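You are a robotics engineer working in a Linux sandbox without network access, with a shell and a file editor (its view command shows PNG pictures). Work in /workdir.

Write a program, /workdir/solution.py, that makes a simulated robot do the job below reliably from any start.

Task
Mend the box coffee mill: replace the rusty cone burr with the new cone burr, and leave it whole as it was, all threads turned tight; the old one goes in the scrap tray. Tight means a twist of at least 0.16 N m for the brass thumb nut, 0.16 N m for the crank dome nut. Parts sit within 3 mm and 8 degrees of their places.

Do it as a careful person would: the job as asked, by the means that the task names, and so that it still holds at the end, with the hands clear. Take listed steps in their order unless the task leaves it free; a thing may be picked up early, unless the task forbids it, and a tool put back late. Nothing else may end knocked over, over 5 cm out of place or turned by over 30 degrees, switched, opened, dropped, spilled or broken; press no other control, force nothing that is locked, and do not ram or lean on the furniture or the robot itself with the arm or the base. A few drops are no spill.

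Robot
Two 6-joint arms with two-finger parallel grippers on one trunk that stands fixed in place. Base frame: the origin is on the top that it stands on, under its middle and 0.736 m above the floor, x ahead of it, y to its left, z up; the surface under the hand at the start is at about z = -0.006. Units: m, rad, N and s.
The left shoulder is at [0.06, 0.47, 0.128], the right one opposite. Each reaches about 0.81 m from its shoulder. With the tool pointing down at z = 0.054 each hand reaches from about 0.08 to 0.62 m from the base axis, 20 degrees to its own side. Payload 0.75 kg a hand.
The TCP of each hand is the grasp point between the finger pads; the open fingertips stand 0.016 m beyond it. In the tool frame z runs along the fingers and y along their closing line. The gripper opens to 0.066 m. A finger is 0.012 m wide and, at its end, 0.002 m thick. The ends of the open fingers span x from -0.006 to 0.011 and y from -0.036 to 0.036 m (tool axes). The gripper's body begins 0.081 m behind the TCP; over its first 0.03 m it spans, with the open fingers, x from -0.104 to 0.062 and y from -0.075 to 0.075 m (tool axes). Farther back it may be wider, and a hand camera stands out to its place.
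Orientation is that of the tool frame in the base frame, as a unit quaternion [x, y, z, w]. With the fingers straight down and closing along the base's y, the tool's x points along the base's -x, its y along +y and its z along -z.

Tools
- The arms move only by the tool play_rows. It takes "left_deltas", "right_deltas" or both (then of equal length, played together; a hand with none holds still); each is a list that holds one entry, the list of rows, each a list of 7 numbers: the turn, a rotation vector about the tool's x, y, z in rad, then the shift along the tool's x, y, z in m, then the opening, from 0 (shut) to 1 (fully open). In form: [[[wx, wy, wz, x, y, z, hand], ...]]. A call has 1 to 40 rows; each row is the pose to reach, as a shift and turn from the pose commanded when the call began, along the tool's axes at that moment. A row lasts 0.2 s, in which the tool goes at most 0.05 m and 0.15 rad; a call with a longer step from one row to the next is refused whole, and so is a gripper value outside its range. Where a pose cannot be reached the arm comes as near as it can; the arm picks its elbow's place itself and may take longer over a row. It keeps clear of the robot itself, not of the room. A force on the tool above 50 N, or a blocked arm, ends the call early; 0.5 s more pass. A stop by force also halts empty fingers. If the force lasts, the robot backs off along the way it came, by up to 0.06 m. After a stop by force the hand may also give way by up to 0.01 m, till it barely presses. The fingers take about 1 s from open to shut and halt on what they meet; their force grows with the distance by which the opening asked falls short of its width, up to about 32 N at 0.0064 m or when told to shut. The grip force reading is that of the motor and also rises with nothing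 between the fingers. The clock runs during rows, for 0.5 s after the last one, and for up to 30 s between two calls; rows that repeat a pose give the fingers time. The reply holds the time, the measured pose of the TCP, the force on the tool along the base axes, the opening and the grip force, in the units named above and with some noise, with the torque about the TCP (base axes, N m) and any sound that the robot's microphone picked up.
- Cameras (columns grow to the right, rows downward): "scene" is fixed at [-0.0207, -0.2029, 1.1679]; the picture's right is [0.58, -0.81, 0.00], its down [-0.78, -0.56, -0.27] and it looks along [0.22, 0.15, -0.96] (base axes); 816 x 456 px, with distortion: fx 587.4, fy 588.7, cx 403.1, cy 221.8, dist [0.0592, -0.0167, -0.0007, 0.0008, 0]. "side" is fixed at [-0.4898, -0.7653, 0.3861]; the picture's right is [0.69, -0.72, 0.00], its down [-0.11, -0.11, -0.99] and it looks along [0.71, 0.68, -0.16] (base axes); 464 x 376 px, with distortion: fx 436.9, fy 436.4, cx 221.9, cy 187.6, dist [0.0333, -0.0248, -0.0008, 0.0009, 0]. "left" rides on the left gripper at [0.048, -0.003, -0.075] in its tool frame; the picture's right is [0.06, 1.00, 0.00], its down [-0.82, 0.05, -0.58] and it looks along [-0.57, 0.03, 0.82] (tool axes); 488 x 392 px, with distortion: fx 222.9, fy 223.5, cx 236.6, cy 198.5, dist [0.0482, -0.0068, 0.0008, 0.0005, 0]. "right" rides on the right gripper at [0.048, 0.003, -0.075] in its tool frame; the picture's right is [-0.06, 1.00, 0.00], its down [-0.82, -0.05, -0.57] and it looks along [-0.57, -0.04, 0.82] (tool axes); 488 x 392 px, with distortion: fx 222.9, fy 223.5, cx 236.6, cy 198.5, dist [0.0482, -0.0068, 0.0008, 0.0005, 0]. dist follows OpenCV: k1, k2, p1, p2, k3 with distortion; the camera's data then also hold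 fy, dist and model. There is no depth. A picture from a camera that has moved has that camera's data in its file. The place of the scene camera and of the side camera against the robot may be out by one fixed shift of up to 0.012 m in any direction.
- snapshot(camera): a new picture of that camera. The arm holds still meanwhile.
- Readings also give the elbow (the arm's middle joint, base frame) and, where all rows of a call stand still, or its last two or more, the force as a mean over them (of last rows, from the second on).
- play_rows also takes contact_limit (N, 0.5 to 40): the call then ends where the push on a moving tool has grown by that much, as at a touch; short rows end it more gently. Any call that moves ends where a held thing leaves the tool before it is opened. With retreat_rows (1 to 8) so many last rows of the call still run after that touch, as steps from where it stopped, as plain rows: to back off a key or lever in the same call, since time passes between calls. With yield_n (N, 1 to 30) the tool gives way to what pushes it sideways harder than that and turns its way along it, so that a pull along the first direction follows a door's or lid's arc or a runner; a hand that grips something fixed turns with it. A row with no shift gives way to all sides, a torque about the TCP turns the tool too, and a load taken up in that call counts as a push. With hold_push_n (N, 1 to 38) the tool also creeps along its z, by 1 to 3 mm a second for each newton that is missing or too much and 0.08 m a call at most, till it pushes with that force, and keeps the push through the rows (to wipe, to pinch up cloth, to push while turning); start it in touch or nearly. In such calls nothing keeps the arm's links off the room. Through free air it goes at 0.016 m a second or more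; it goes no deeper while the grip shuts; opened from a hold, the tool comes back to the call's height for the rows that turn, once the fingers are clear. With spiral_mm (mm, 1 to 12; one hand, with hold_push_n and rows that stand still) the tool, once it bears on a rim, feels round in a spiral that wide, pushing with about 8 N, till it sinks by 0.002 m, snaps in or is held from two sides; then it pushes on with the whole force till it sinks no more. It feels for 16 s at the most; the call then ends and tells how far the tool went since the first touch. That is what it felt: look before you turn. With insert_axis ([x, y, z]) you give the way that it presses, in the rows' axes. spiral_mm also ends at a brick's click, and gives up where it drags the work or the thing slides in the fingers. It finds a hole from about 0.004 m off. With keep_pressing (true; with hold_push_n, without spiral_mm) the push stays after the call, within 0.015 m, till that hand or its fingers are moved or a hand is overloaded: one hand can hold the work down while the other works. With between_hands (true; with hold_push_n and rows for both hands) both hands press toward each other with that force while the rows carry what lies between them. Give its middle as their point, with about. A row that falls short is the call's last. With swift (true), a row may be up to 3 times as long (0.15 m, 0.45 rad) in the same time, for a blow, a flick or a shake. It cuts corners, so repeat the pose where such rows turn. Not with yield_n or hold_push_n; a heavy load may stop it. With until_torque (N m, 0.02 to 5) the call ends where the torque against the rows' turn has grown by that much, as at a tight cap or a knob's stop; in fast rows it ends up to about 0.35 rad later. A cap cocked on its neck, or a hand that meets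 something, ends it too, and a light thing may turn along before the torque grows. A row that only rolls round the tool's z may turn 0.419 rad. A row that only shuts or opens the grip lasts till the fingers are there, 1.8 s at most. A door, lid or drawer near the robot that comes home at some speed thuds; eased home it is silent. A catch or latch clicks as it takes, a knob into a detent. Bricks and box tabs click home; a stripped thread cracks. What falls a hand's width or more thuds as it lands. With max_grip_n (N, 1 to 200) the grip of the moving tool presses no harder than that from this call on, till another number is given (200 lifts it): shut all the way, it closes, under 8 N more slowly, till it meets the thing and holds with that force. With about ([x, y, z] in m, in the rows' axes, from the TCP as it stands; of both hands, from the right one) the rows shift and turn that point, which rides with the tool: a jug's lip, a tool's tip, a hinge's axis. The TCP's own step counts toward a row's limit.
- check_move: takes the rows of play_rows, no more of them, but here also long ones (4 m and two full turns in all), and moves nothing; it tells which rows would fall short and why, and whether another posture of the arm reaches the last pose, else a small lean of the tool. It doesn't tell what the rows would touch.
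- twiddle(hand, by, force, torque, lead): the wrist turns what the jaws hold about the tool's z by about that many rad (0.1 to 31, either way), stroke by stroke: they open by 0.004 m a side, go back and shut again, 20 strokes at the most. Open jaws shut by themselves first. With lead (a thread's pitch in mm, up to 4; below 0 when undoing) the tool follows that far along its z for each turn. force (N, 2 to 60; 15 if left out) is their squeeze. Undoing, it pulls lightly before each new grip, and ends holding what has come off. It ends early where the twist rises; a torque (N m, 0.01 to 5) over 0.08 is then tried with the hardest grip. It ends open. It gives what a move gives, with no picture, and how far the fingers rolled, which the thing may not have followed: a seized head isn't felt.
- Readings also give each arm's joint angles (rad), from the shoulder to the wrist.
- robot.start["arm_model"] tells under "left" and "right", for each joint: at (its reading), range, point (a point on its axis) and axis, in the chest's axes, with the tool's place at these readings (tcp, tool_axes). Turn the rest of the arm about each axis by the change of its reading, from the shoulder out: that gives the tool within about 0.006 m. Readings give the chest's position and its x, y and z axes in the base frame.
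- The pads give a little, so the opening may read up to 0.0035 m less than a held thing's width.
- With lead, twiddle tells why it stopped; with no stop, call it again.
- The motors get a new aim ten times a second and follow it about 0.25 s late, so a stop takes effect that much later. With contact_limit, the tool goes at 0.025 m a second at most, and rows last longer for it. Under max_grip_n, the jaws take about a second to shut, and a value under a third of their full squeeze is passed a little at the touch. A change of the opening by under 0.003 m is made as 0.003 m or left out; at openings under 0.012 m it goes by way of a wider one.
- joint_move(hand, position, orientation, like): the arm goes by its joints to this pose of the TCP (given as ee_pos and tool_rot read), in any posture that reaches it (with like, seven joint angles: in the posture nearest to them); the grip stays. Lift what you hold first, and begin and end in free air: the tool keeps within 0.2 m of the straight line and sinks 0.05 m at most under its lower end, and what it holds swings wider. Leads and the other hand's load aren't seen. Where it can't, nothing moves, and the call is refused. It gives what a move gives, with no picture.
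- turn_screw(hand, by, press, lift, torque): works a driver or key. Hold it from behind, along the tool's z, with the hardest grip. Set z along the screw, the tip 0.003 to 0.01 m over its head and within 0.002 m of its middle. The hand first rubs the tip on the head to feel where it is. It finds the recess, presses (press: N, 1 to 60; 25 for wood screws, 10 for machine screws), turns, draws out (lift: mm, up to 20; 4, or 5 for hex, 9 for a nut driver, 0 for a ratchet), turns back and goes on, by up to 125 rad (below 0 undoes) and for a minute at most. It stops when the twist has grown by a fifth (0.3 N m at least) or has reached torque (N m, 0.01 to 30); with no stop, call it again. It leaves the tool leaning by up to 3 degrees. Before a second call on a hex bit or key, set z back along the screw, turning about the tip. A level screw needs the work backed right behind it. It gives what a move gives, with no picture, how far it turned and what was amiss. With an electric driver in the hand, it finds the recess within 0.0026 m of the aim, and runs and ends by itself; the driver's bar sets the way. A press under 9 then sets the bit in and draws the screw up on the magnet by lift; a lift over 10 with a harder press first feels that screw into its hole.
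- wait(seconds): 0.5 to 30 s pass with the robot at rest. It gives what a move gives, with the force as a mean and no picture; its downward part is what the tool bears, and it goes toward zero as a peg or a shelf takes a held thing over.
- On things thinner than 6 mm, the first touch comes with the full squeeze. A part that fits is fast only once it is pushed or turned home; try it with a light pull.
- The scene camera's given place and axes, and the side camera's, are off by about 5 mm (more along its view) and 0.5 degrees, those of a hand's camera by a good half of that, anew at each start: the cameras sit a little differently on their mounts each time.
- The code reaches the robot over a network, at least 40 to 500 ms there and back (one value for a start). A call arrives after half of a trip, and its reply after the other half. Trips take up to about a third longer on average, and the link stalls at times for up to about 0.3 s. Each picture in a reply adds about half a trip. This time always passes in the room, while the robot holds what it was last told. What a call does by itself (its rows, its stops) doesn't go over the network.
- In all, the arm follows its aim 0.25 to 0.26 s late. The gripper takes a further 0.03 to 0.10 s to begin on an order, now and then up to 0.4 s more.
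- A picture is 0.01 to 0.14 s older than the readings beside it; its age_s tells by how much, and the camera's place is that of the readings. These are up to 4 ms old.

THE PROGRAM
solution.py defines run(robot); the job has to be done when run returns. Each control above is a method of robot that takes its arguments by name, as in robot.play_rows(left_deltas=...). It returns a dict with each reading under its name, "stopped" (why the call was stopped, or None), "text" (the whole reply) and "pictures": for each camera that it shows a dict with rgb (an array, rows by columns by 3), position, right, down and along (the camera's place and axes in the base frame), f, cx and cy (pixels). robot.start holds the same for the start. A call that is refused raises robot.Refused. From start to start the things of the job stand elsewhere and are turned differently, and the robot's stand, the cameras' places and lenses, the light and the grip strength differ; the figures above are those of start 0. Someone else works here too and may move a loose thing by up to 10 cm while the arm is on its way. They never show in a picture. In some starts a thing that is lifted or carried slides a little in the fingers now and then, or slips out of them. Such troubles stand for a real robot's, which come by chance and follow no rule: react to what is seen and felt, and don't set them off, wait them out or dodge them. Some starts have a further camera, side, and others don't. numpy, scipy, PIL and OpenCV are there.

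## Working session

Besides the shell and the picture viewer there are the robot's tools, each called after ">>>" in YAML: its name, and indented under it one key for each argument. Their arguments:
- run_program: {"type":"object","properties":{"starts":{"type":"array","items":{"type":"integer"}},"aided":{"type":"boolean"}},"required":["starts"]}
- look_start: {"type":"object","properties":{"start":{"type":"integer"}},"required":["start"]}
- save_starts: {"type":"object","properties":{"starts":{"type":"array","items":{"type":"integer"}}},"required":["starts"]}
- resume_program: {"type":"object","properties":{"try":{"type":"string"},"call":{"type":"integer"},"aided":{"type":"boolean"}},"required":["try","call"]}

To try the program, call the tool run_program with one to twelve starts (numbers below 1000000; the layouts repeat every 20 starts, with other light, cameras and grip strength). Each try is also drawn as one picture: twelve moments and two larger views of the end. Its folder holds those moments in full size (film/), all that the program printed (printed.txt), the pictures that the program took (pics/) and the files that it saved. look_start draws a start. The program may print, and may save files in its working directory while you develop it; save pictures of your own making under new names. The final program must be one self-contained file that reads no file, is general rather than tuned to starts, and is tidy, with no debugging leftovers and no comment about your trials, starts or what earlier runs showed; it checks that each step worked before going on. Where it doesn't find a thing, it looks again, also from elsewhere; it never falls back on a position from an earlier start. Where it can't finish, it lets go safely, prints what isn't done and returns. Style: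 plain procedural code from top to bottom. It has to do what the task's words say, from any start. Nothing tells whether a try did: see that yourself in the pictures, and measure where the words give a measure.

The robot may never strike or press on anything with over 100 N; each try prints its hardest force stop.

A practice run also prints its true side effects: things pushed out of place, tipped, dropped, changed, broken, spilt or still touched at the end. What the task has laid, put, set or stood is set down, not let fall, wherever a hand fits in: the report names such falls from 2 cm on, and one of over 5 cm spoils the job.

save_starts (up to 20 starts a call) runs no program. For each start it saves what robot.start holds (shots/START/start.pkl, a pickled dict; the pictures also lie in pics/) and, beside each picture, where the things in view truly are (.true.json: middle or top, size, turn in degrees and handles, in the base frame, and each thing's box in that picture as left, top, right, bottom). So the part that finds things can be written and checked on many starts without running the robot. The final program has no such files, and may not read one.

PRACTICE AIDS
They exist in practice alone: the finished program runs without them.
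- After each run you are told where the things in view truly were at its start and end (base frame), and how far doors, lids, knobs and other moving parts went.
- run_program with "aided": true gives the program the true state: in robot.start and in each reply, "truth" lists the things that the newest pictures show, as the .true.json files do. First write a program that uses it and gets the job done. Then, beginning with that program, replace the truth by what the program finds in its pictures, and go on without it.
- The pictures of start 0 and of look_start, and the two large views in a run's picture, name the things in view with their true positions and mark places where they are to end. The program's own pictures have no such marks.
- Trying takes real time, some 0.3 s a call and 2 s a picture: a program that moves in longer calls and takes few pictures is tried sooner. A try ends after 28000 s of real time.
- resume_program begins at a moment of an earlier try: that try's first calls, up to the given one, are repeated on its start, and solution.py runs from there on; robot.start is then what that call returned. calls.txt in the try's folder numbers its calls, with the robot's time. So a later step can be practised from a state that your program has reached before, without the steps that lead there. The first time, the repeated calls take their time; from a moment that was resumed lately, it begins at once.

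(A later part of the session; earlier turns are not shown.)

>>> run_program:
  starts: [163,164,165,166,167,168,169,170,171,172,173,174]
  aided: false

```text
start 163: the program ran to its end; ended at 1559 s after 736 calls; force stops 0; side effects: none; picture: runs/061_start163/film.png
truly, at the start (base frame, m): new cone burr middle [0.165, -0.258, 0.014], turned -74.0 degrees; ring burr middle [0.17, 0.059, 0.103], turned -99.0 degrees; bean hopper middle [0.17, 0.059, 0.121], turned -54.0 degrees; mill crank middle [0.125, 0.066, 0.182], turned 171.0 degrees; brass thumb nut middle [0.125, 0.12, 0.125], turned 8.0 degrees; brass thumb nut middle [0.215, -0.002, 0.126], turned 1.0 degrees; crank dome nut middle [0.17, 0.059, 0.184], turned -99.0 degrees; rusty cone burr middle [0.17, 0.059, 0.107], turned -99.0 degrees; scrap top [0.21, 0.238, -0.002], turned -94.0 degrees; scrap tray middle [0.21, 0.238, 0.009], turned -94.0 degrees; box coffee mill middle [0.17, 0.059, 0.09], turned -99.0 degrees; box mill drawer middle [0.156, 0.061, 0.023], slid to 0.0 (shut 0.0, open 0.076); succulent middle [0.549, -0.738, 0.386], turned 81.0 degrees; coffee mill leaflet middle [0.416, -0.158, 0.126], turned -97.0 degrees; water flask middle [-0.046, 0.233, 0.039], turned -107.0 degrees; burr card middle [0.133, -0.225, -0.004], turned -108.0 degrees
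truly, at the end (base frame, m): new cone burr middle [0.171, 0.058, 0.107], turned -102.0 degrees; ring burr middle [0.171, 0.057, 0.103], turned -97.0 degrees; bean hopper middle [0.171, 0.057, 0.121], turned -57.0 degrees; mill crank middle [0.126, 0.067, 0.182], turned 168.0 degrees; brass thumb nut middle [0.13, 0.121, 0.124], turned 106.0 degrees; brass thumb nut middle [0.213, -0.006, 0.125], turned 5.0 degrees; crank dome nut middle [0.171, 0.058, 0.184], turned -65.0 degrees; rusty cone burr middle [0.213, 0.239, 0.014], turned -19.0 degrees; scrap top [0.21, 0.238, -0.002], turned -94.0 degrees; scrap tray middle [0.21, 0.238, 0.009], turned -94.0 degrees; burr card middle [0.133, -0.225, -0.004], turned -108.0 degrees; coffee mill leaflet middle [0.416, -0.158, 0.126], turned -97.0 degrees; succulent middle [0.549, -0.738, 0.386], turned 81.0 degrees
truly, parts that move: box mill drawer slides from 0 (shut) to 76 (open) mm: 0 at the start, 0 to 0 on the way, 0 at the end
The mill is mended.

start 164: the program ran to its end; ended at 1506 s after 757 calls; force stops 0; side effects: none; picture: runs/061_start164/film.png
truly, at the start (base frame, m): new cone burr middle [0.472, 0.077, 0.009], turned 8.0 degrees; ring burr middle [0.272, 0.018, 0.103], turned -81.0 degrees; bean hopper middle [0.272, 0.018, 0.122], turned -36.0 degrees; mill crank middle [0.226, 0.011, 0.184], turned -171.0 degrees; brass thumb nut middle [0.21, 0.064, 0.127], turned 110.0 degrees; brass thumb nut middle [0.335, -0.028, 0.127], turned -135.0 degrees; crank dome nut middle [0.272, 0.018, 0.186], turned -81.0 degrees; rusty cone burr middle [0.272, 0.018, 0.108], turned -81.0 degrees; scrap top [0.24, 0.332, -0.004], turned -42.0 degrees; box coffee mill middle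 [0.272, 0.018, 0.09], turned -81.0 degrees; scrap tray middle [0.24, 0.332, 0.006], turned -42.0 degrees; box mill drawer middle [0.257, 0.016, 0.022], slid to 0.0 (shut 0.0, open 0.077); burr card middle [0.305, -0.26, -0.005], turned -81.0 degrees; water flask middle [0.014, 0.12, 0.031], turned -90.0 degrees
truly, at the end (base frame, m): new cone burr middle [0.276, 0.012, 0.108], turned 96.0 degrees; ring burr middle [0.277, 0.011, 0.103], turned -83.0 degrees; bean hopper middle [0.277, 0.012, 0.122], turned -38.0 degrees; mill crank middle [0.231, 0.007, 0.184], turned -173.0 degrees; brass thumb nut middle [0.216, 0.061, 0.125], turned -162.0 degrees; brass thumb nut middle [0.337, -0.035, 0.126], turned 169.0 degrees; crank dome nut middle [0.277, 0.013, 0.186], turned 82.0 degrees; rusty cone burr middle [0.239, 0.328, 0.012], turned 18.0 degrees; scrap top [0.24, 0.332, -0.004], turned -42.0 degrees; scrap tray middle [0.24, 0.332, 0.006], turned -42.0 degrees; burr card middle [0.305, -0.26, -0.005], turned -81.0 degrees
truly, parts that move: box mill drawer slides from 0 (shut) to 77 (open) mm: 0 at the start, 0 to 0 on the way, 0 at the end
Trouble: the crank is not where it was expected
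The mill is mended.

start 165: the program ran to its end; ended at 1993 s after 831 calls; force stops 0; side effects: none; picture: runs/061_start165/film.png
truly, at the start (base frame, m): new cone burr middle [0.252, -0.35, 0.014], turned -110.0 degrees; ring burr middle [0.183, 0.024, 0.101], turned -80.0 degrees; bean hopper middle [0.183, 0.024, 0.119], turned -35.0 degrees; mill crank middle [0.14, 0.016, 0.176], turned -170.0 degrees; brass thumb nut middle [0.124, 0.065, 0.123], turned 139.0 degrees; brass thumb nut middle [0.242, -0.017, 0.123], turned 2.0 degrees; crank dome nut middle [0.183, 0.024, 0.178], turned -80.0 degrees; rusty cone burr middle [0.183, 0.024, 0.106], turned -80.0 degrees; scrap top [0.025, 0.22, 0.004], turned -70.0 degrees; box coffee mill middle [0.183, 0.024, 0.089], turned -80.0 degrees; box mill drawer middle [0.169, 0.021, 0.027], slid to 0.0 (shut 0.0, open 0.071); coffee mill leaflet middle [0.467, -0.196, 0.142], turned -82.0 degrees; burr card middle [0.224, -0.253, 0.001], turned -80.0 degrees; scrap tray middle [0.025, 0.22, 0.014], turned -70.0 degrees
truly, at the end (base frame, m): new cone burr middle [0.188, 0.019, 0.106], turned -180.0 degrees; ring burr middle [0.189, 0.021, 0.101], turned -90.0 degrees; bean hopper middle [0.189, 0.02, 0.118], turned -45.0 degrees; mill crank middle [0.146, 0.02, 0.176], turned 180.0 degrees; brass thumb nut middle [0.138, 0.07, 0.122], turned -139.0 degrees; brass thumb nut middle [0.24, -0.03, 0.122], turned -68.0 degrees; crank dome nut middle [0.189, 0.02, 0.178], turned -118.0 degrees; rusty cone burr middle [0.031, 0.213, 0.018], turned -130.0 degrees; scrap top [0.025, 0.22, 0.004], turned -70.0 degrees; burr card middle [0.224, -0.253, 0.001], turned -80.0 degrees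; coffee mill leaflet middle [0.467, -0.196, 0.142], turned -82.0 degrees; scrap tray middle [0.025, 0.22, 0.014], turned -70.0 degrees
truly, parts that move: box mill drawer slides from 0 (shut) to 71 (open) mm: 0 at the start, 0 to 0 on the way, 0 at the end
The mill is mended.

start 166: the program ran to its end; ended at 1657 s after 866 calls; force stops 0; side effects: none; picture: runs/061_start166/film.png
truly, at the start (base frame, m): new cone burr middle [0.364, 0.114, 0.014], turned -139.0 degrees; ring burr middle [0.176, 0.0, 0.102], turned -81.0 degrees; bean hopper middle [0.176, 0.0, 0.12], turned -36.0 degrees; mill crank middle [0.133, -0.006, 0.178], turned -171.0 degrees; brass thumb nut middle [0.118, 0.043, 0.125], turned -48.0 degrees; brass thumb nut middle [0.234, -0.042, 0.123], turned -81.0 degrees; crank dome nut middle [0.176, 0.0, 0.18], turned -81.0 degrees; rusty cone burr middle [0.176, 0.0, 0.107], turned -81.0 degrees; scrap top [0.233, 0.167, 0.003], turned -90.0 degrees; scrap tray middle [0.233, 0.167, 0.013], turned -90.0 degrees; box coffee mill middle [0.176, 0.0, 0.09], turned -81.0 degrees; coffee mill leaflet middle [0.464, -0.236, 0.134], turned -94.0 degrees; burr card middle [0.209, -0.278, 0.001], turned -81.0 degrees; box mill drawer middle [0.162, -0.002, 0.027], slid to 0.0 (shut 0.0, open 0.072)
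truly, at the end (base frame, m): new cone burr middle [0.167, 0.001, 0.107], turned -176.0 degrees; ring burr middle [0.168, 0.001, 0.102], turned -86.0 degrees; bean hopper middle [0.167, 0.001, 0.12], turned -42.0 degrees; mill crank middle [0.123, -0.002, 0.178], turned -175.0 degrees; brass thumb nut middle [0.112, 0.049, 0.123], turned 137.0 degrees; brass thumb nut middle [0.221, -0.046, 0.123], turned 135.0 degrees; crank dome nut middle [0.167, 0.002, 0.18], turned -161.0 degrees; rusty cone burr middle [0.233, 0.163, 0.018], turned -28.0 degrees; scrap top [0.233, 0.167, 0.003], turned -90.0 degrees; burr card middle [0.209, -0.278, 0.001], turned -81.0 degrees; coffee mill leaflet middle [0.464, -0.236, 0.134], turned -94.0 degrees; scrap tray middle [0.233, 0.167, 0.013], turned -90.0 degrees
truly, parts that move: box mill drawer slides from 0 (shut) to 72 (open) mm: 0 at the start, 0 to 0 on the way, 0 at the end
Trouble: the near thumb nut has slipped out of the fingers
The mill is mended.

start 167: the program ran to its end; ended at 2039 s after 949 calls; force stops 0; side effects: none; picture: runs/061_start167/film.png
truly, at the start (base frame, m): new cone burr middle [0.222, -0.187, 0.011], turned -119.0 degrees; ring burr middle [0.247, -0.001, 0.098], turned -104.0 degrees; bean hopper middle [0.247, -0.001, 0.116], turned -59.0 degrees; mill crank middle [0.204, 0.01, 0.173], turned 166.0 degrees; brass thumb nut middle [0.21, 0.061, 0.121], turned 107.0 degrees; brass thumb nut middle [0.283, -0.063, 0.12], turned 91.0 degrees; crank dome nut middle [0.247, -0.001, 0.175], turned -104.0 degrees; rusty cone burr middle [0.247, -0.001, 0.103], turned -104.0 degrees; scrap top [0.281, 0.23, 0.0], turned -133.0 degrees; box coffee mill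 middle [0.247, -0.001, 0.086], turned -104.0 degrees; coffee mill leaflet middle [0.412, -0.224, 0.129], turned -104.0 degrees; box mill drawer middle [0.233, 0.003, 0.023], slid to 0.0 (shut 0.0, open 0.072); scrap tray middle [0.281, 0.23, 0.011], turned -133.0 degrees; water flask middle [0.049, 0.195, 0.04], turned -113.0 degrees; burr card middle [0.167, -0.269, -0.002], turned -104.0 degrees
truly, at the end (base frame, m): new cone burr middle [0.256, 0.0, 0.103], turned -18.0 degrees; ring burr middle [0.255, 0.001, 0.098], turned -108.0 degrees; bean hopper middle [0.256, 0.0, 0.115], turned -64.0 degrees; mill crank middle [0.215, 0.014, 0.173], turned 161.0 degrees; brass thumb nut middle [0.224, 0.064, 0.119], turned 151.0 degrees; brass thumb nut middle [0.288, -0.065, 0.119], turned 163.0 degrees; crank dome nut middle [0.256, 0.0, 0.175], turned 147.0 degrees; rusty cone burr middle [0.282, 0.227, 0.015], turned -10.0 degrees; scrap top [0.281, 0.23, 0.0], turned -133.0 degrees; coffee mill leaflet middle [0.412, -0.224, 0.129], turned -104.0 degrees; burr card middle [0.167, -0.269, -0.002], turned -104.0 degrees; scrap tray middle [0.281, 0.23, 0.011], turned -133.0 degrees; water flask middle [0.049, 0.195, 0.04], turned -113.0 degrees
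truly, parts that move: box mill drawer slides from 0 (shut) to 72 (open) mm: 0 at the start, 0 to 0 on the way, 0 at the end
Trouble: the far thumb nut has slipped out of the fingers
Trouble: the right hand does not get to its place
The mill is mended.

start 168: the program ran to its end; ended at 1800 s after 822 calls; force stops 0; side effects: none; picture: runs/061_start168/film.png
truly, at the start (base frame, m): new cone burr middle [0.127, -0.27, 0.013], turned -134.0 degrees; ring burr middle [0.16, -0.045, 0.105], turned -60.0 degrees; bean hopper middle [0.16, -0.045, 0.124], turned -15.0 degrees; mill crank middle [0.121, -0.068, 0.185], turned -150.0 degrees; brass thumb nut middle [0.087, -0.025, 0.129], turned 118.0 degrees; brass thumb nut middle [0.234, -0.064, 0.128], turned -60.0 degrees; crank dome nut middle [0.16, -0.045, 0.187], turned -60.0 degrees; rusty cone burr middle [0.16, -0.045, 0.11], turned -60.0 degrees; scrap top [0.134, 0.172, 0.001], turned -45.0 degrees; coffee mill leaflet middle [0.455, -0.129, 0.133], turned -58.0 degrees; burr card middle [0.292, -0.292, -0.001], turned -60.0 degrees; box coffee mill middle [0.16, -0.045, 0.093], turned -60.0 degrees; box mill drawer middle [0.148, -0.052, 0.026], slid to 0.0 (shut 0.0, open 0.076)
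truly, at the end (base frame, m): new cone burr middle [0.162, -0.046, 0.11], turned -62.0 degrees; ring burr middle [0.163, -0.046, 0.105], turned -61.0 degrees; bean hopper middle [0.162, -0.046, 0.124], turned -16.0 degrees; mill crank middle [0.122, -0.069, 0.185], turned -151.0 degrees; brass thumb nut middle [0.088, -0.026, 0.127], turned -163.0 degrees; brass thumb nut middle [0.235, -0.066, 0.128], turned 148.0 degrees; crank dome nut middle [0.162, -0.046, 0.187], turned -172.0 degrees; rusty cone burr middle [0.134, 0.172, 0.017], turned 60.0 degrees; scrap top [0.134, 0.172, 0.001], turned -45.0 degrees; burr card middle [0.292, -0.292, -0.001], turned -60.0 degrees; scrap tray middle [0.134, 0.172, 0.011], turned -45.0 degrees; coffee mill leaflet middle [0.455, -0.129, 0.133], turned -58.0 degrees
truly, parts that move: box mill drawer slides from 0 (shut) to 76 (open) mm: 0 at the start, 0 to 0 on the way, 0 at the end
Trouble: the crank is not where it was expected
The mill is mended.

start 169: the program ran to its end; ended at 1679 s after 788 calls; force stops 0; side effects: none; picture: runs/061_start169/film.png
truly, at the start (base frame, m): new cone burr middle [0.314, -0.19, 0.008], turned 159.0 degrees; ring burr middle [0.187, -0.073, 0.099], turned -53.0 degrees; bean hopper middle [0.187, -0.073, 0.118], turned -8.0 degrees; mill crank middle [0.15, -0.1, 0.178], turned -143.0 degrees; brass thumb nut middle [0.113, -0.062, 0.121], turned -53.0 degrees; brass thumb nut middle [0.261, -0.084, 0.121], turned -53.0 degrees; crank dome nut middle [0.187, -0.073, 0.179], turned -53.0 degrees; rusty cone burr middle [0.187, -0.073, 0.104], turned -53.0 degrees; scrap top [0.054, 0.19, -0.004], turned -76.0 degrees; burr card middle [0.347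, -0.303, -0.006], turned -53.0 degrees; box coffee mill middle [0.187, -0.073, 0.087], turned -53.0 degrees; box mill drawer middle [0.175, -0.082, 0.021], slid to 0.0 (shut 0.0, open 0.075); coffee mill leaflet middle [0.565, -0.076, 0.115], turned -55.0 degrees
truly, at the end (base frame, m): new cone burr middle [0.186, -0.077, 0.104], turned -51.0 degrees; ring burr middle [0.185, -0.076, 0.099], turned -52.0 degrees; bean hopper middle [0.186, -0.078, 0.117], turned -7.0 degrees; mill crank middle [0.15, -0.106, 0.178], turned -142.0 degrees; brass thumb nut middle [0.111, -0.07, 0.121], turned -156.0 degrees; brass thumb nut middle [0.26, -0.086, 0.121], turned -153.0 degrees; crank dome nut middle [0.186, -0.078, 0.179], turned -151.0 degrees; rusty cone burr middle [0.055, 0.188, 0.012], turned -159.0 degrees; scrap top [0.054, 0.19, -0.004], turned -76.0 degrees; burr card middle [0.347, -0.303, -0.006], turned -53.0 degrees; scrap tray middle [0.054, 0.19, 0.006], turned -76.0 degrees
truly, parts that move: box mill drawer slides from 0 (shut) to 75 (open) mm: 0 at the start, 0 to 0 on the way, 0 at the end
The mill is mended.

start 170: the program ran to its end; ended at 1843 s after 830 calls; force stops 0; side effects: none; picture: runs/061_start170/film.png
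truly, at the start (base frame, m): new cone burr middle [0.298, -0.03, 0.011], turned -125.0 degrees; ring burr middle [0.158, -0.002, 0.103], turned -77.0 degrees; bean hopper middle [0.158, -0.002, 0.121], turned -32.0 degrees; mill crank middle [0.113, -0.012, 0.181], turned -167.0 degrees; brass thumb nut middle [0.094, 0.038, 0.125], turned -77.0 degrees; brass thumb nut middle [0.221, -0.041, 0.125], turned -106.0 degrees; crank dome nut middle [0.158, -0.002, 0.183], turned -77.0 degrees; rusty cone burr middle [0.158, -0.002, 0.107], turned -77.0 degrees; scrap top [0.091, 0.218, -0.001], turned -79.0 degrees; coffee mill leaflet middle [0.425, -0.276, 0.127], turned -88.0 degrees; box coffee mill middle [0.158, -0.002, 0.09], turned -77.0 degrees; scrap tray middle [0.091, 0.218, 0.01], turned -79.0 degrees; box mill drawer middle [0.143, -0.005, 0.024], slid to 0.0 (shut 0.0, open 0.075); burr card middle [0.211, -0.277, -0.003], turned -77.0 degrees
truly, at the end (base frame, m): new cone burr middle [0.156, -0.002, 0.107], turned -80.0 degrees; ring burr middle [0.156, -0.003, 0.102], turned 143.0 degrees; bean hopper middle [0.156, -0.002, 0.121], turned -35.0 degrees; mill crank middle [0.111, -0.01, 0.181], turned -170.0 degrees; brass thumb nut middle [0.094, 0.041, 0.124], turned -63.0 degrees; brass thumb nut middle [0.217, -0.045, 0.125], turned -102.0 degrees; crank dome nut middle [0.156, -0.002, 0.183], turned 108.0 degrees; rusty cone burr middle [0.087, 0.217, 0.015], turned -20.0 degrees; scrap top [0.091, 0.218, -0.001], turned -79.0 degrees; coffee mill leaflet middle [0.425, -0.276, 0.127], turned -88.0 degrees; burr card middle [0.211, -0.277, -0.003], turned -77.0 degrees; scrap tray middle [0.091, 0.218, 0.01], turned -79.0 degrees
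truly, parts that move: box mill drawer slides from 0 (shut) to 75 (open) mm: 0 at the start, 0 to 0 on the way, 0 at the end
Trouble: the ring burr has slipped out of the fingers
Trouble: the hopper is not where it was expected
The mill is mended.

start 171: the program ran to its end; ended at 4055 s after 1404 calls; force stops 0; side effects: none; picture: runs/061_start171/film.png
truly, at the start (base frame, m): new cone burr middle [0.173, -0.213, 0.011], turned 135.0 degrees; ring burr middle [0.207, -0.002, 0.107], turned -82.0 degrees; bean hopper middle [0.207, -0.002, 0.126], turned -37.0 degrees; mill crank middle [0.16, -0.009, 0.189], turned -172.0 degrees; brass thumb nut middle [0.144, 0.045, 0.132], turned 11.0 degrees; brass thumb nut middle [0.27, -0.049, 0.13], turned -82.0 degrees; crank dome nut middle [0.207, -0.002, 0.191], turned -82.0 degrees; rusty cone burr middle [0.207, -0.002, 0.112], turned -82.0 degrees; scrap top [0.162, 0.254, -0.001], turned -96.0 degrees; box coffee mill middle [0.207, -0.002, 0.094], turned -82.0 degrees; box mill drawer middle [0.192, -0.004, 0.025], slid to 0.0 (shut 0.0, open 0.078); scrap tray middle [0.162, 0.254, 0.01], turned -96.0 degrees; coffee mill leaflet middle [0.507, -0.26, 0.138], turned -71.0 degrees; burr card middle [0.238, -0.28, -0.003], turned -82.0 degrees; water flask middle [-0.051, 0.102, 0.036], turned -90.0 degrees
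truly, at the end (base frame, m): new cone burr middle [0.203, -0.004, 0.112], turned -88.0 degrees; ring burr middle [0.204, -0.004, 0.107], turned -87.0 degrees; bean hopper middle [0.203, -0.005, 0.126], turned -43.0 degrees; mill crank middle [0.155, -0.007, 0.189], turned -178.0 degrees; brass thumb nut middle [0.145, 0.048, 0.129], turned 145.0 degrees; brass thumb nut middle [0.26, -0.057, 0.13], turned -160.0 degrees; crank dome nut middle [0.203, -0.004, 0.191], turned -135.0 degrees; rusty cone burr middle [0.162, 0.253, 0.016], turned -36.0 degrees; scrap top [0.162, 0.254, -0.001], turned -96.0 degrees; burr card middle [0.238, -0.28, -0.003], turned -82.0 degrees; scrap tray middle [0.162, 0.254, 0.01], turned -96.0 degrees; coffee mill leaflet middle [0.507, -0.26, 0.138], turned -71.0 degrees
truly, parts that move: box mill drawer slides from 0 (shut) to 78 (open) mm: 0 at the start, 0 to 0 on the way, 0 at the end
Trouble: the mill is not where it was expected
Trouble: the near thumb nut is nowhere to be seen
Trouble: the near thumb nut is nowhere to be seen
Trouble: the near thumb nut is not where it was expected
The mill is mended.

start 172: the program ran to its end; ended at 2030 s after 815 calls; force stops 0; side effects: none; picture: runs/061_start172/film.png
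truly, at the start (base frame, m): new cone burr middle [0.074, -0.067, 0.015], turned 143.0 degrees; ring burr middle [0.191, 0.015, 0.11], turned -88.0 degrees; bean hopper middle [0.191, 0.015, 0.129], turned -43.0 degrees; mill crank middle [0.143, 0.014, 0.192], turned -178.0 degrees; brass thumb nut middle [0.134, 0.069, 0.133], turned -88.0 degrees; brass thumb nut middle [0.247, -0.038, 0.133], turned -88.0 degrees; crank dome nut middle [0.191, 0.015, 0.194], turned -88.0 degrees; rusty cone burr middle [0.191, 0.015, 0.115], turned -88.0 degrees; scrap top [0.218, 0.223, 0.003], turned -73.0 degrees; scrap tray middle [0.218, 0.223, 0.013], turned -73.0 degrees; box coffee mill middle [0.191, 0.015, 0.097], turned -88.0 degrees; coffee mill leaflet middle [0.444, -0.235, 0.138], turned -95.0 degrees; box mill drawer middle [0.176, 0.015, 0.029], slid to 0.0 (shut 0.0, open 0.078); burr card middle [0.188, -0.265, 0.001], turned -88.0 degrees
truly, at the end (base frame, m): new cone burr middle [0.204, 0.008, 0.115], turned -177.0 degrees; ring burr middle [0.203, 0.007, 0.11], turned -87.0 degrees; bean hopper middle [0.204, 0.008, 0.129], turned -42.0 degrees; mill crank middle [0.157, 0.006, 0.192], turned -177.0 degrees; brass thumb nut middle [0.146, 0.06, 0.133], turned -164.0 degrees; brass thumb nut middle [0.262, -0.043, 0.133], turned -160.0 degrees; crank dome nut middle [0.204, 0.008, 0.194], turned 180.0 degrees; rusty cone burr middle [0.216, 0.218, 0.019], turned 1.0 degrees; scrap top [0.218, 0.223, 0.003], turned -73.0 degrees; coffee mill leaflet middle [0.444, -0.235, 0.138], turned -95.0 degrees; burr card middle [0.188, -0.265, 0.001], turned -88.0 degrees; scrap tray middle [0.218, 0.223, 0.013], turned -73.0 degrees
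truly, parts that move: box mill drawer slides from 0 (shut) to 78 (open) mm: 0 at the start, 0 to 0.1 on the way, 0 at the end
Trouble: the crank has slipped out of the fingers
The mill is mended.

start 173: the program ran to its end; ended at 1650 s after 772 calls; force stops 0; side effects: none; picture: runs/061_start173/film.png
truly, at the start (base frame, m): new cone burr middle [0.367, -0.07, 0.013], turned 180.0 degrees; ring burr middle [0.216, -0.014, 0.103], turned -94.0 degrees; bean hopper middle [0.216, -0.014, 0.121], turned -49.0 degrees; mill crank middle [0.171, -0.011, 0.18], turned 176.0 degrees; brass thumb nut middle [0.167, 0.041, 0.127], turned 35.0 degrees; brass thumb nut middle [0.264, -0.07, 0.127], turned -23.0 degrees; crank dome nut middle [0.216, -0.014, 0.182], turned -94.0 degrees; rusty cone burr middle [0.216, -0.014, 0.107], turned -94.0 degrees; scrap top [0.269, 0.27, 0.002], turned -56.0 degrees; box coffee mill middle [0.216, -0.014, 0.091], turned -94.0 degrees; box mill drawer middle [0.201, -0.013, 0.026], slid to 0.0 (shut 0.0, open 0.074); scrap tray middle [0.269, 0.27, 0.012], turned -56.0 degrees; burr card middle [0.186, -0.293, 0.0], turned -94.0 degrees; coffee mill leaflet middle [0.493, -0.327, 0.131], turned -97.0 degrees; water flask middle [-0.014, 0.142, 0.04], turned -103.0 degrees
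truly, at the end (base frame, m): new cone burr middle [0.219, -0.02, 0.107], turned 77.0 degrees; ring burr middle [0.218, -0.022, 0.103], turned -73.0 degrees; bean hopper middle [0.218, -0.021, 0.121], turned -58.0 degrees; mill crank middle [0.176, -0.009, 0.18], turned 166.0 degrees; brass thumb nut middle [0.18, 0.043, 0.124], turned 24.0 degrees; brass thumb nut middle [0.257, -0.083, 0.125], turned 171.0 degrees; crank dome nut middle [0.219, -0.02, 0.182], turned -138.0 degrees; rusty cone burr middle [0.27, 0.267, 0.017], turned 4.0 degrees; scrap top [0.269, 0.27, 0.002], turned -56.0 degrees; burr card middle [0.186, -0.293, 0.0], turned -94.0 degrees; scrap tray middle [0.269, 0.27, 0.012], turned -56.0 degrees; coffee mill leaflet middle [0.493, -0.327, 0.131], turned -97.0 degrees
truly, parts that move: box mill drawer slides from 0 (shut) to 74 (open) mm: 0 at the start, 0 to 0 on the way, 0 at the end
Trouble: the ring burr is not where it was expected
The mill is mended.

start 174: the program ran to its end; ended at 1822 s after 869 calls; force stops 0; side effects: none; picture: runs/061_start174/film.png
truly, at the start (base frame, m): new cone burr middle [0.165, -0.194, 0.011], turned -77.0 degrees; ring burr middle [0.207, -0.017, 0.1], turned -98.0 degrees; bean hopper middle [0.207, -0.017, 0.118], turned -53.0 degrees; mill crank middle [0.163, -0.011, 0.176], turned 172.0 degrees; brass thumb nut middle [0.164, 0.041, 0.122], turned -98.0 degrees; brass thumb nut middle [0.251, -0.076, 0.122], turned -98.0 degrees; crank dome nut middle [0.207, -0.017, 0.178], turned -98.0 degrees; rusty cone burr middle [0.207, -0.017, 0.105], turned -98.0 degrees; scrap top [0.18, 0.264, 0.0], turned -69.0 degrees; box coffee mill middle [0.207,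 -0.017, 0.088], turned -98.0 degrees; box mill drawer middle [0.193, -0.015, 0.024], slid to 0.0 (shut 0.0, open 0.073); coffee mill leaflet middle [0.446, -0.281, 0.125], turned -101.0 degrees; scrap tray middle [0.18, 0.264, 0.01], turned -69.0 degrees; burr card middle [0.157, -0.293, -0.002], turned -98.0 degrees; water flask middle [-0.01, 0.156, 0.041], turned -107.0 degrees
truly, at the end (base frame, m): new cone burr middle [0.211, -0.017, 0.105], turned -103.0 degrees; ring burr middle [0.211, -0.017, 0.1], turned -102.0 degrees; bean hopper middle [0.211, -0.018, 0.118], turned -57.0 degrees; mill crank middle [0.168, -0.008, 0.176], turned 168.0 degrees; brass thumb nut middle [0.171, 0.044, 0.121], turned 0.0 degrees; brass thumb nut middle [0.251, -0.078, 0.122], turned -46.0 degrees; crank dome nut middle [0.211, -0.017, 0.178], turned 80.0 degrees; rusty cone burr middle [0.189, 0.264, 0.015], turned -138.0 degrees; scrap top [0.18, 0.264, 0.0], turned -69.0 degrees; coffee mill leaflet middle [0.446, -0.281, 0.125], turned -101.0 degrees; burr card middle [0.157, -0.293, -0.002], turned -98.0 degrees; scrap tray middle [0.18, 0.264, 0.01], turned -69.0 degrees
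truly, parts that move: box mill drawer slides from 0 (shut) to 73 (open) mm: 0 at the start, 0 to 0 on the way, 0 at the end
Trouble: the crank has slipped out of the fingers
Trouble: the dome nut is not where it was expected
The mill is mended.
```

View /workdir/runs/061_start171/film.png

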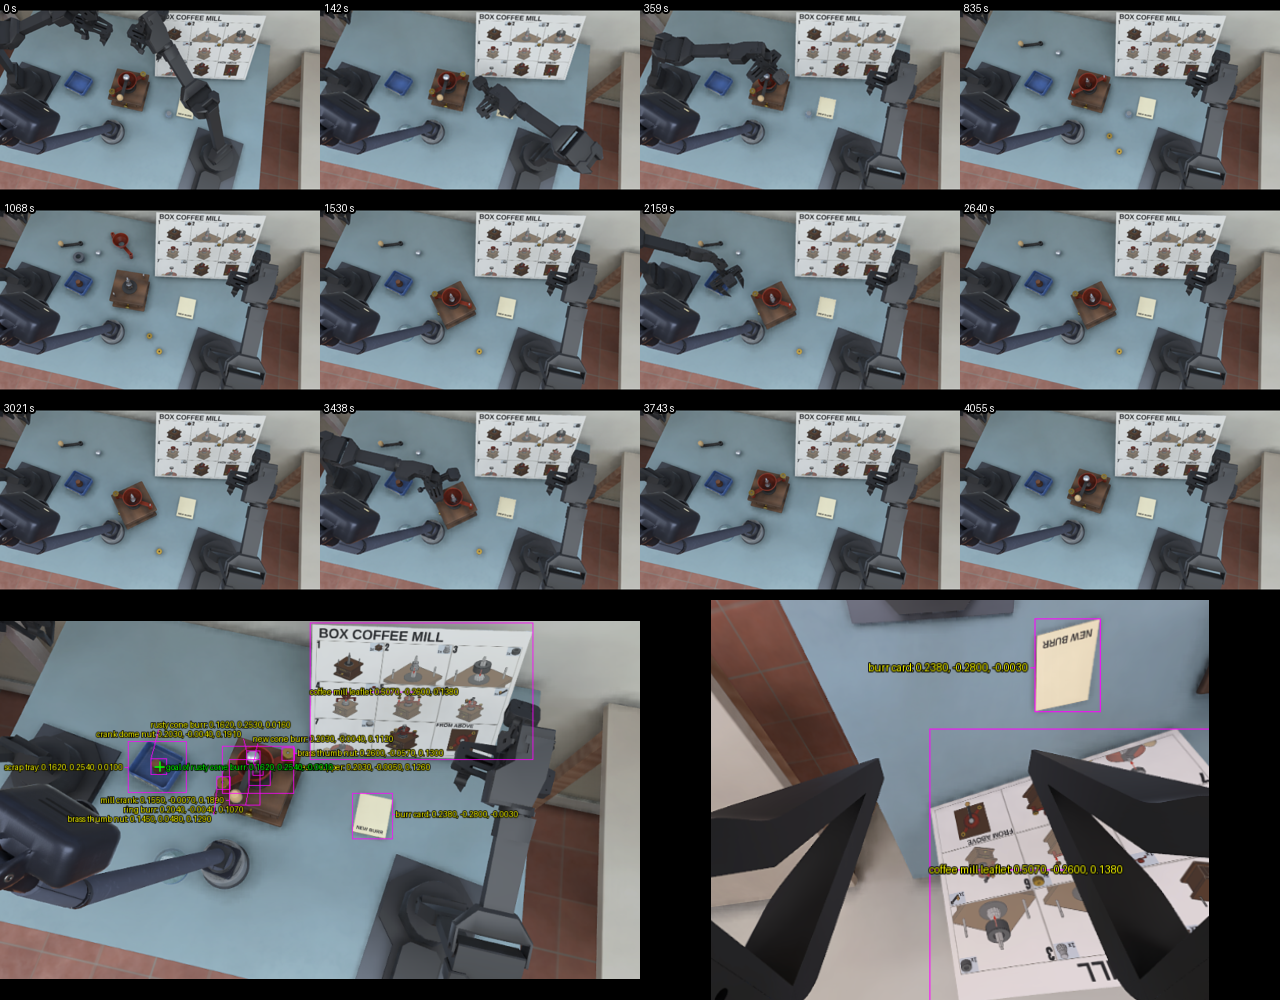

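```bash
cd /workdir; cp solution.py tmp/final_061.py; cp -r src tmp/src_061; ls runs/061_start171 runs/061_start171/film; ls runs/061_start171/pics | grep "scene.png" | tr '\n' ' '; cat runs/061_start171/printed.txt
```

```text
runs/061_start171:
calls.txt
film
film.png
pics
printed.txt
solution.py

runs/061_start171/film:
00_0s.png
01_142s.png
02_359s.png
03_835s.png
04_1068s.png
05_1530s.png
06_2159s.png
07_2640s.png
08_3021s.png
09_3438s.png
10_3743s.png
11_4055s.png
000_scene.png 004_scene.png 007_scene.png 033_scene.png 041_scene.png 049_scene.png 050_scene.png 1066_scene.png 1067_scene.png 1071_scene.png 1078_scene.png 1212_scene.png 1311_scene.png 1334_scene.png 1379_scene.png 1465_scene.png 158_scene.png 188_scene.png 263_scene.png 353_scene.png 385_scene.png 418_scene.png 455_scene.png 501_scene.png 528_scene.png 565_scene.png 683_scene.png 687_scene.png 710_scene.png 815_scene.png 833_scene.png 972_scene.png 979_scene.png Trouble: the mill is not where it was expected
Trouble: the near thumb nut is nowhere to be seen
Trouble: the near thumb nut is nowhere to be seen
Trouble: the near thumb nut is not where it was expected
The mill is mended.
```

```bash
cd /workdir; cmp solution.py runs/061_start174/solution.py && echo "same file as tried"; grep -n "open(\|pickle\|#DEV\|truth\|L(" solution.py | head; python3 - <<'E'
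import cv2,glob,numpy as np
ims=[]
for s in range(163,175):
    im=cv2.imread(sorted(glob.glob(f'runs/061_start{s}/film/*.png'))[-1]); im=cv2.resize(im,(600,336),interpolation=cv2.INTER_AREA)
    cv2.putText(im,str(s),(5,24),0,0.8,(0,255,255),2); ims.append(im)
cv2.imwrite('tmp/v.jpg',np.vstack([np.hstack(ims[i:i+3]) for i in range(0,12,3)]))
E
```

```text
same file as tried
```

View /workdir/tmp/v.jpg

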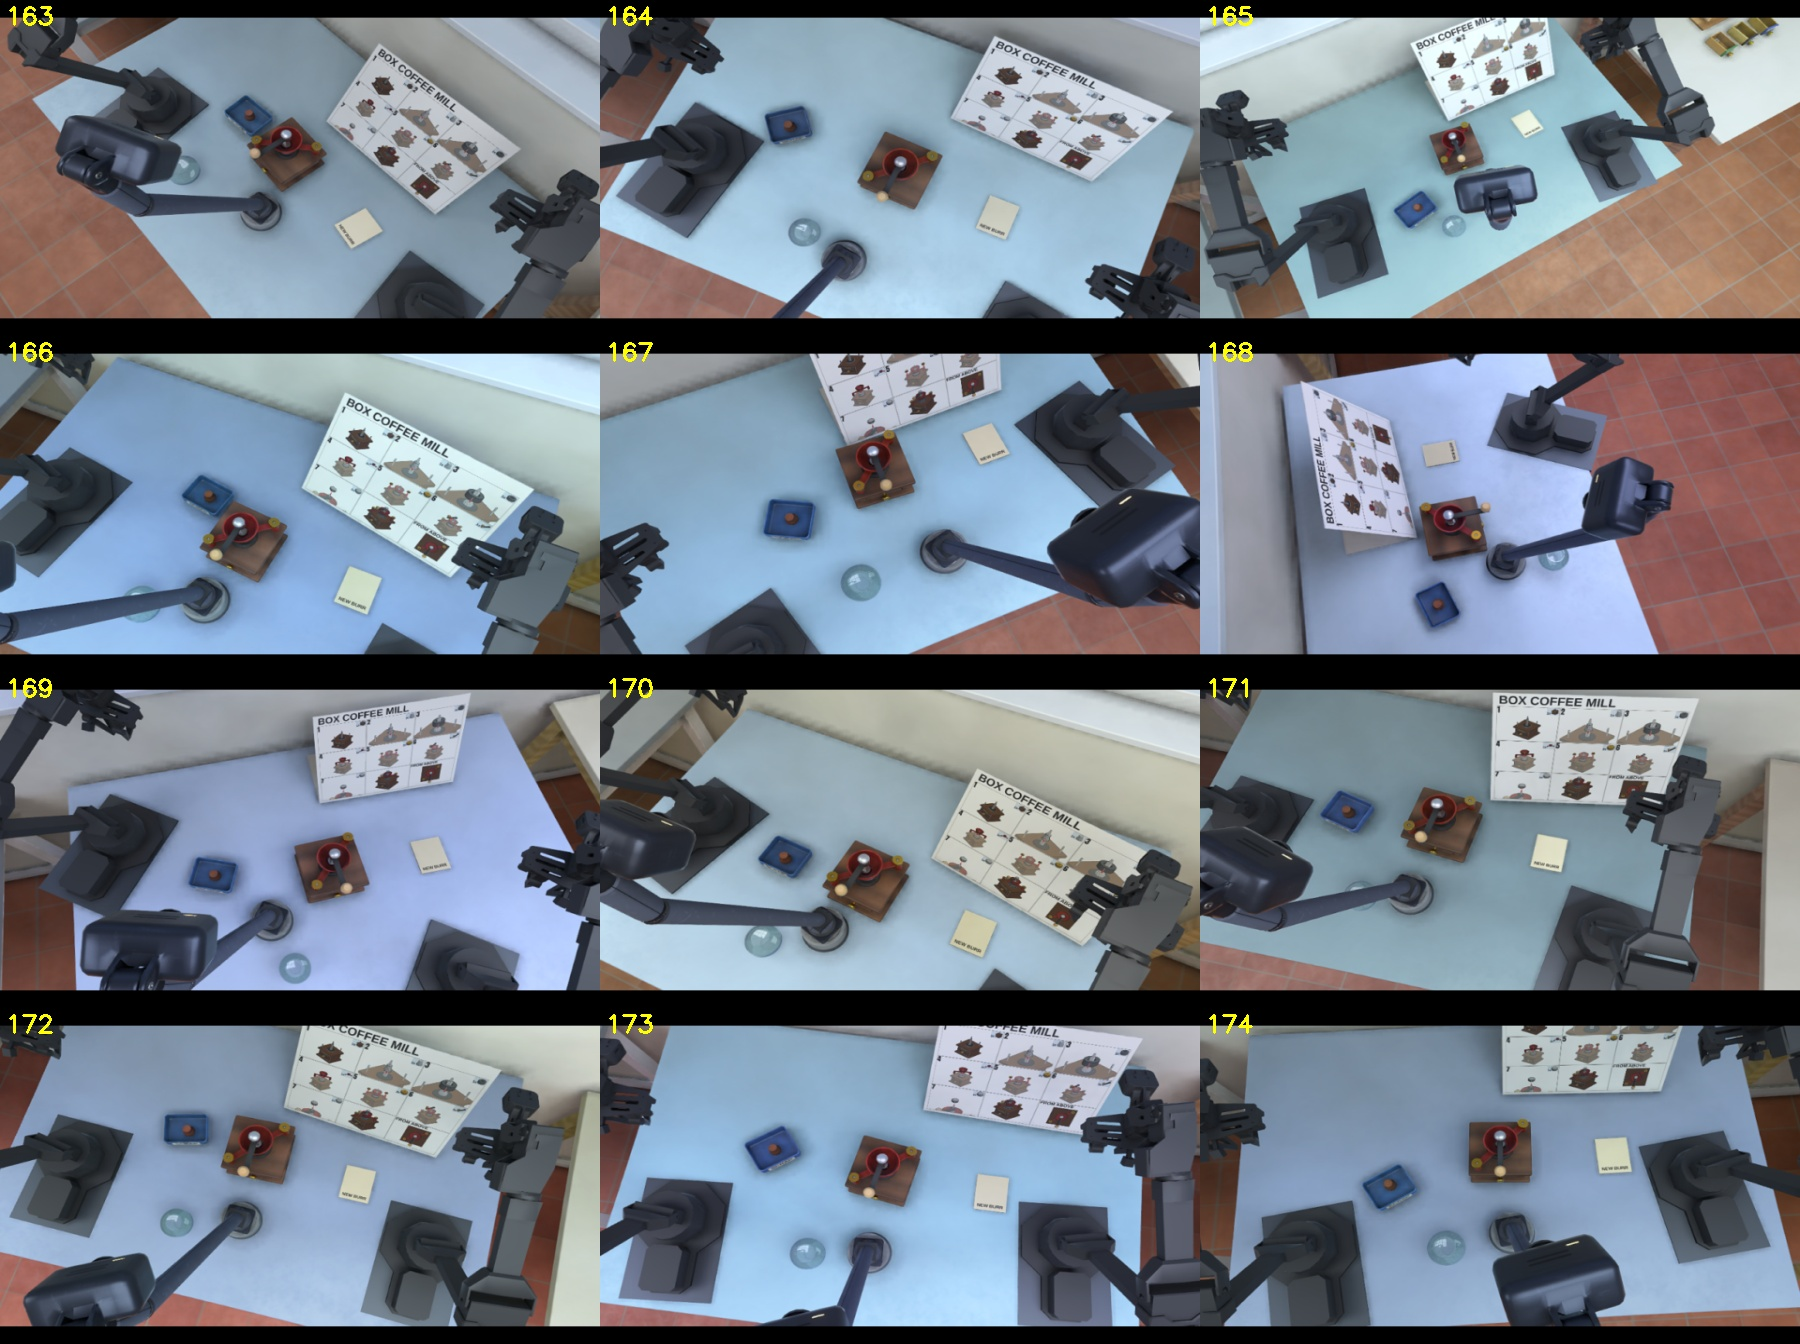

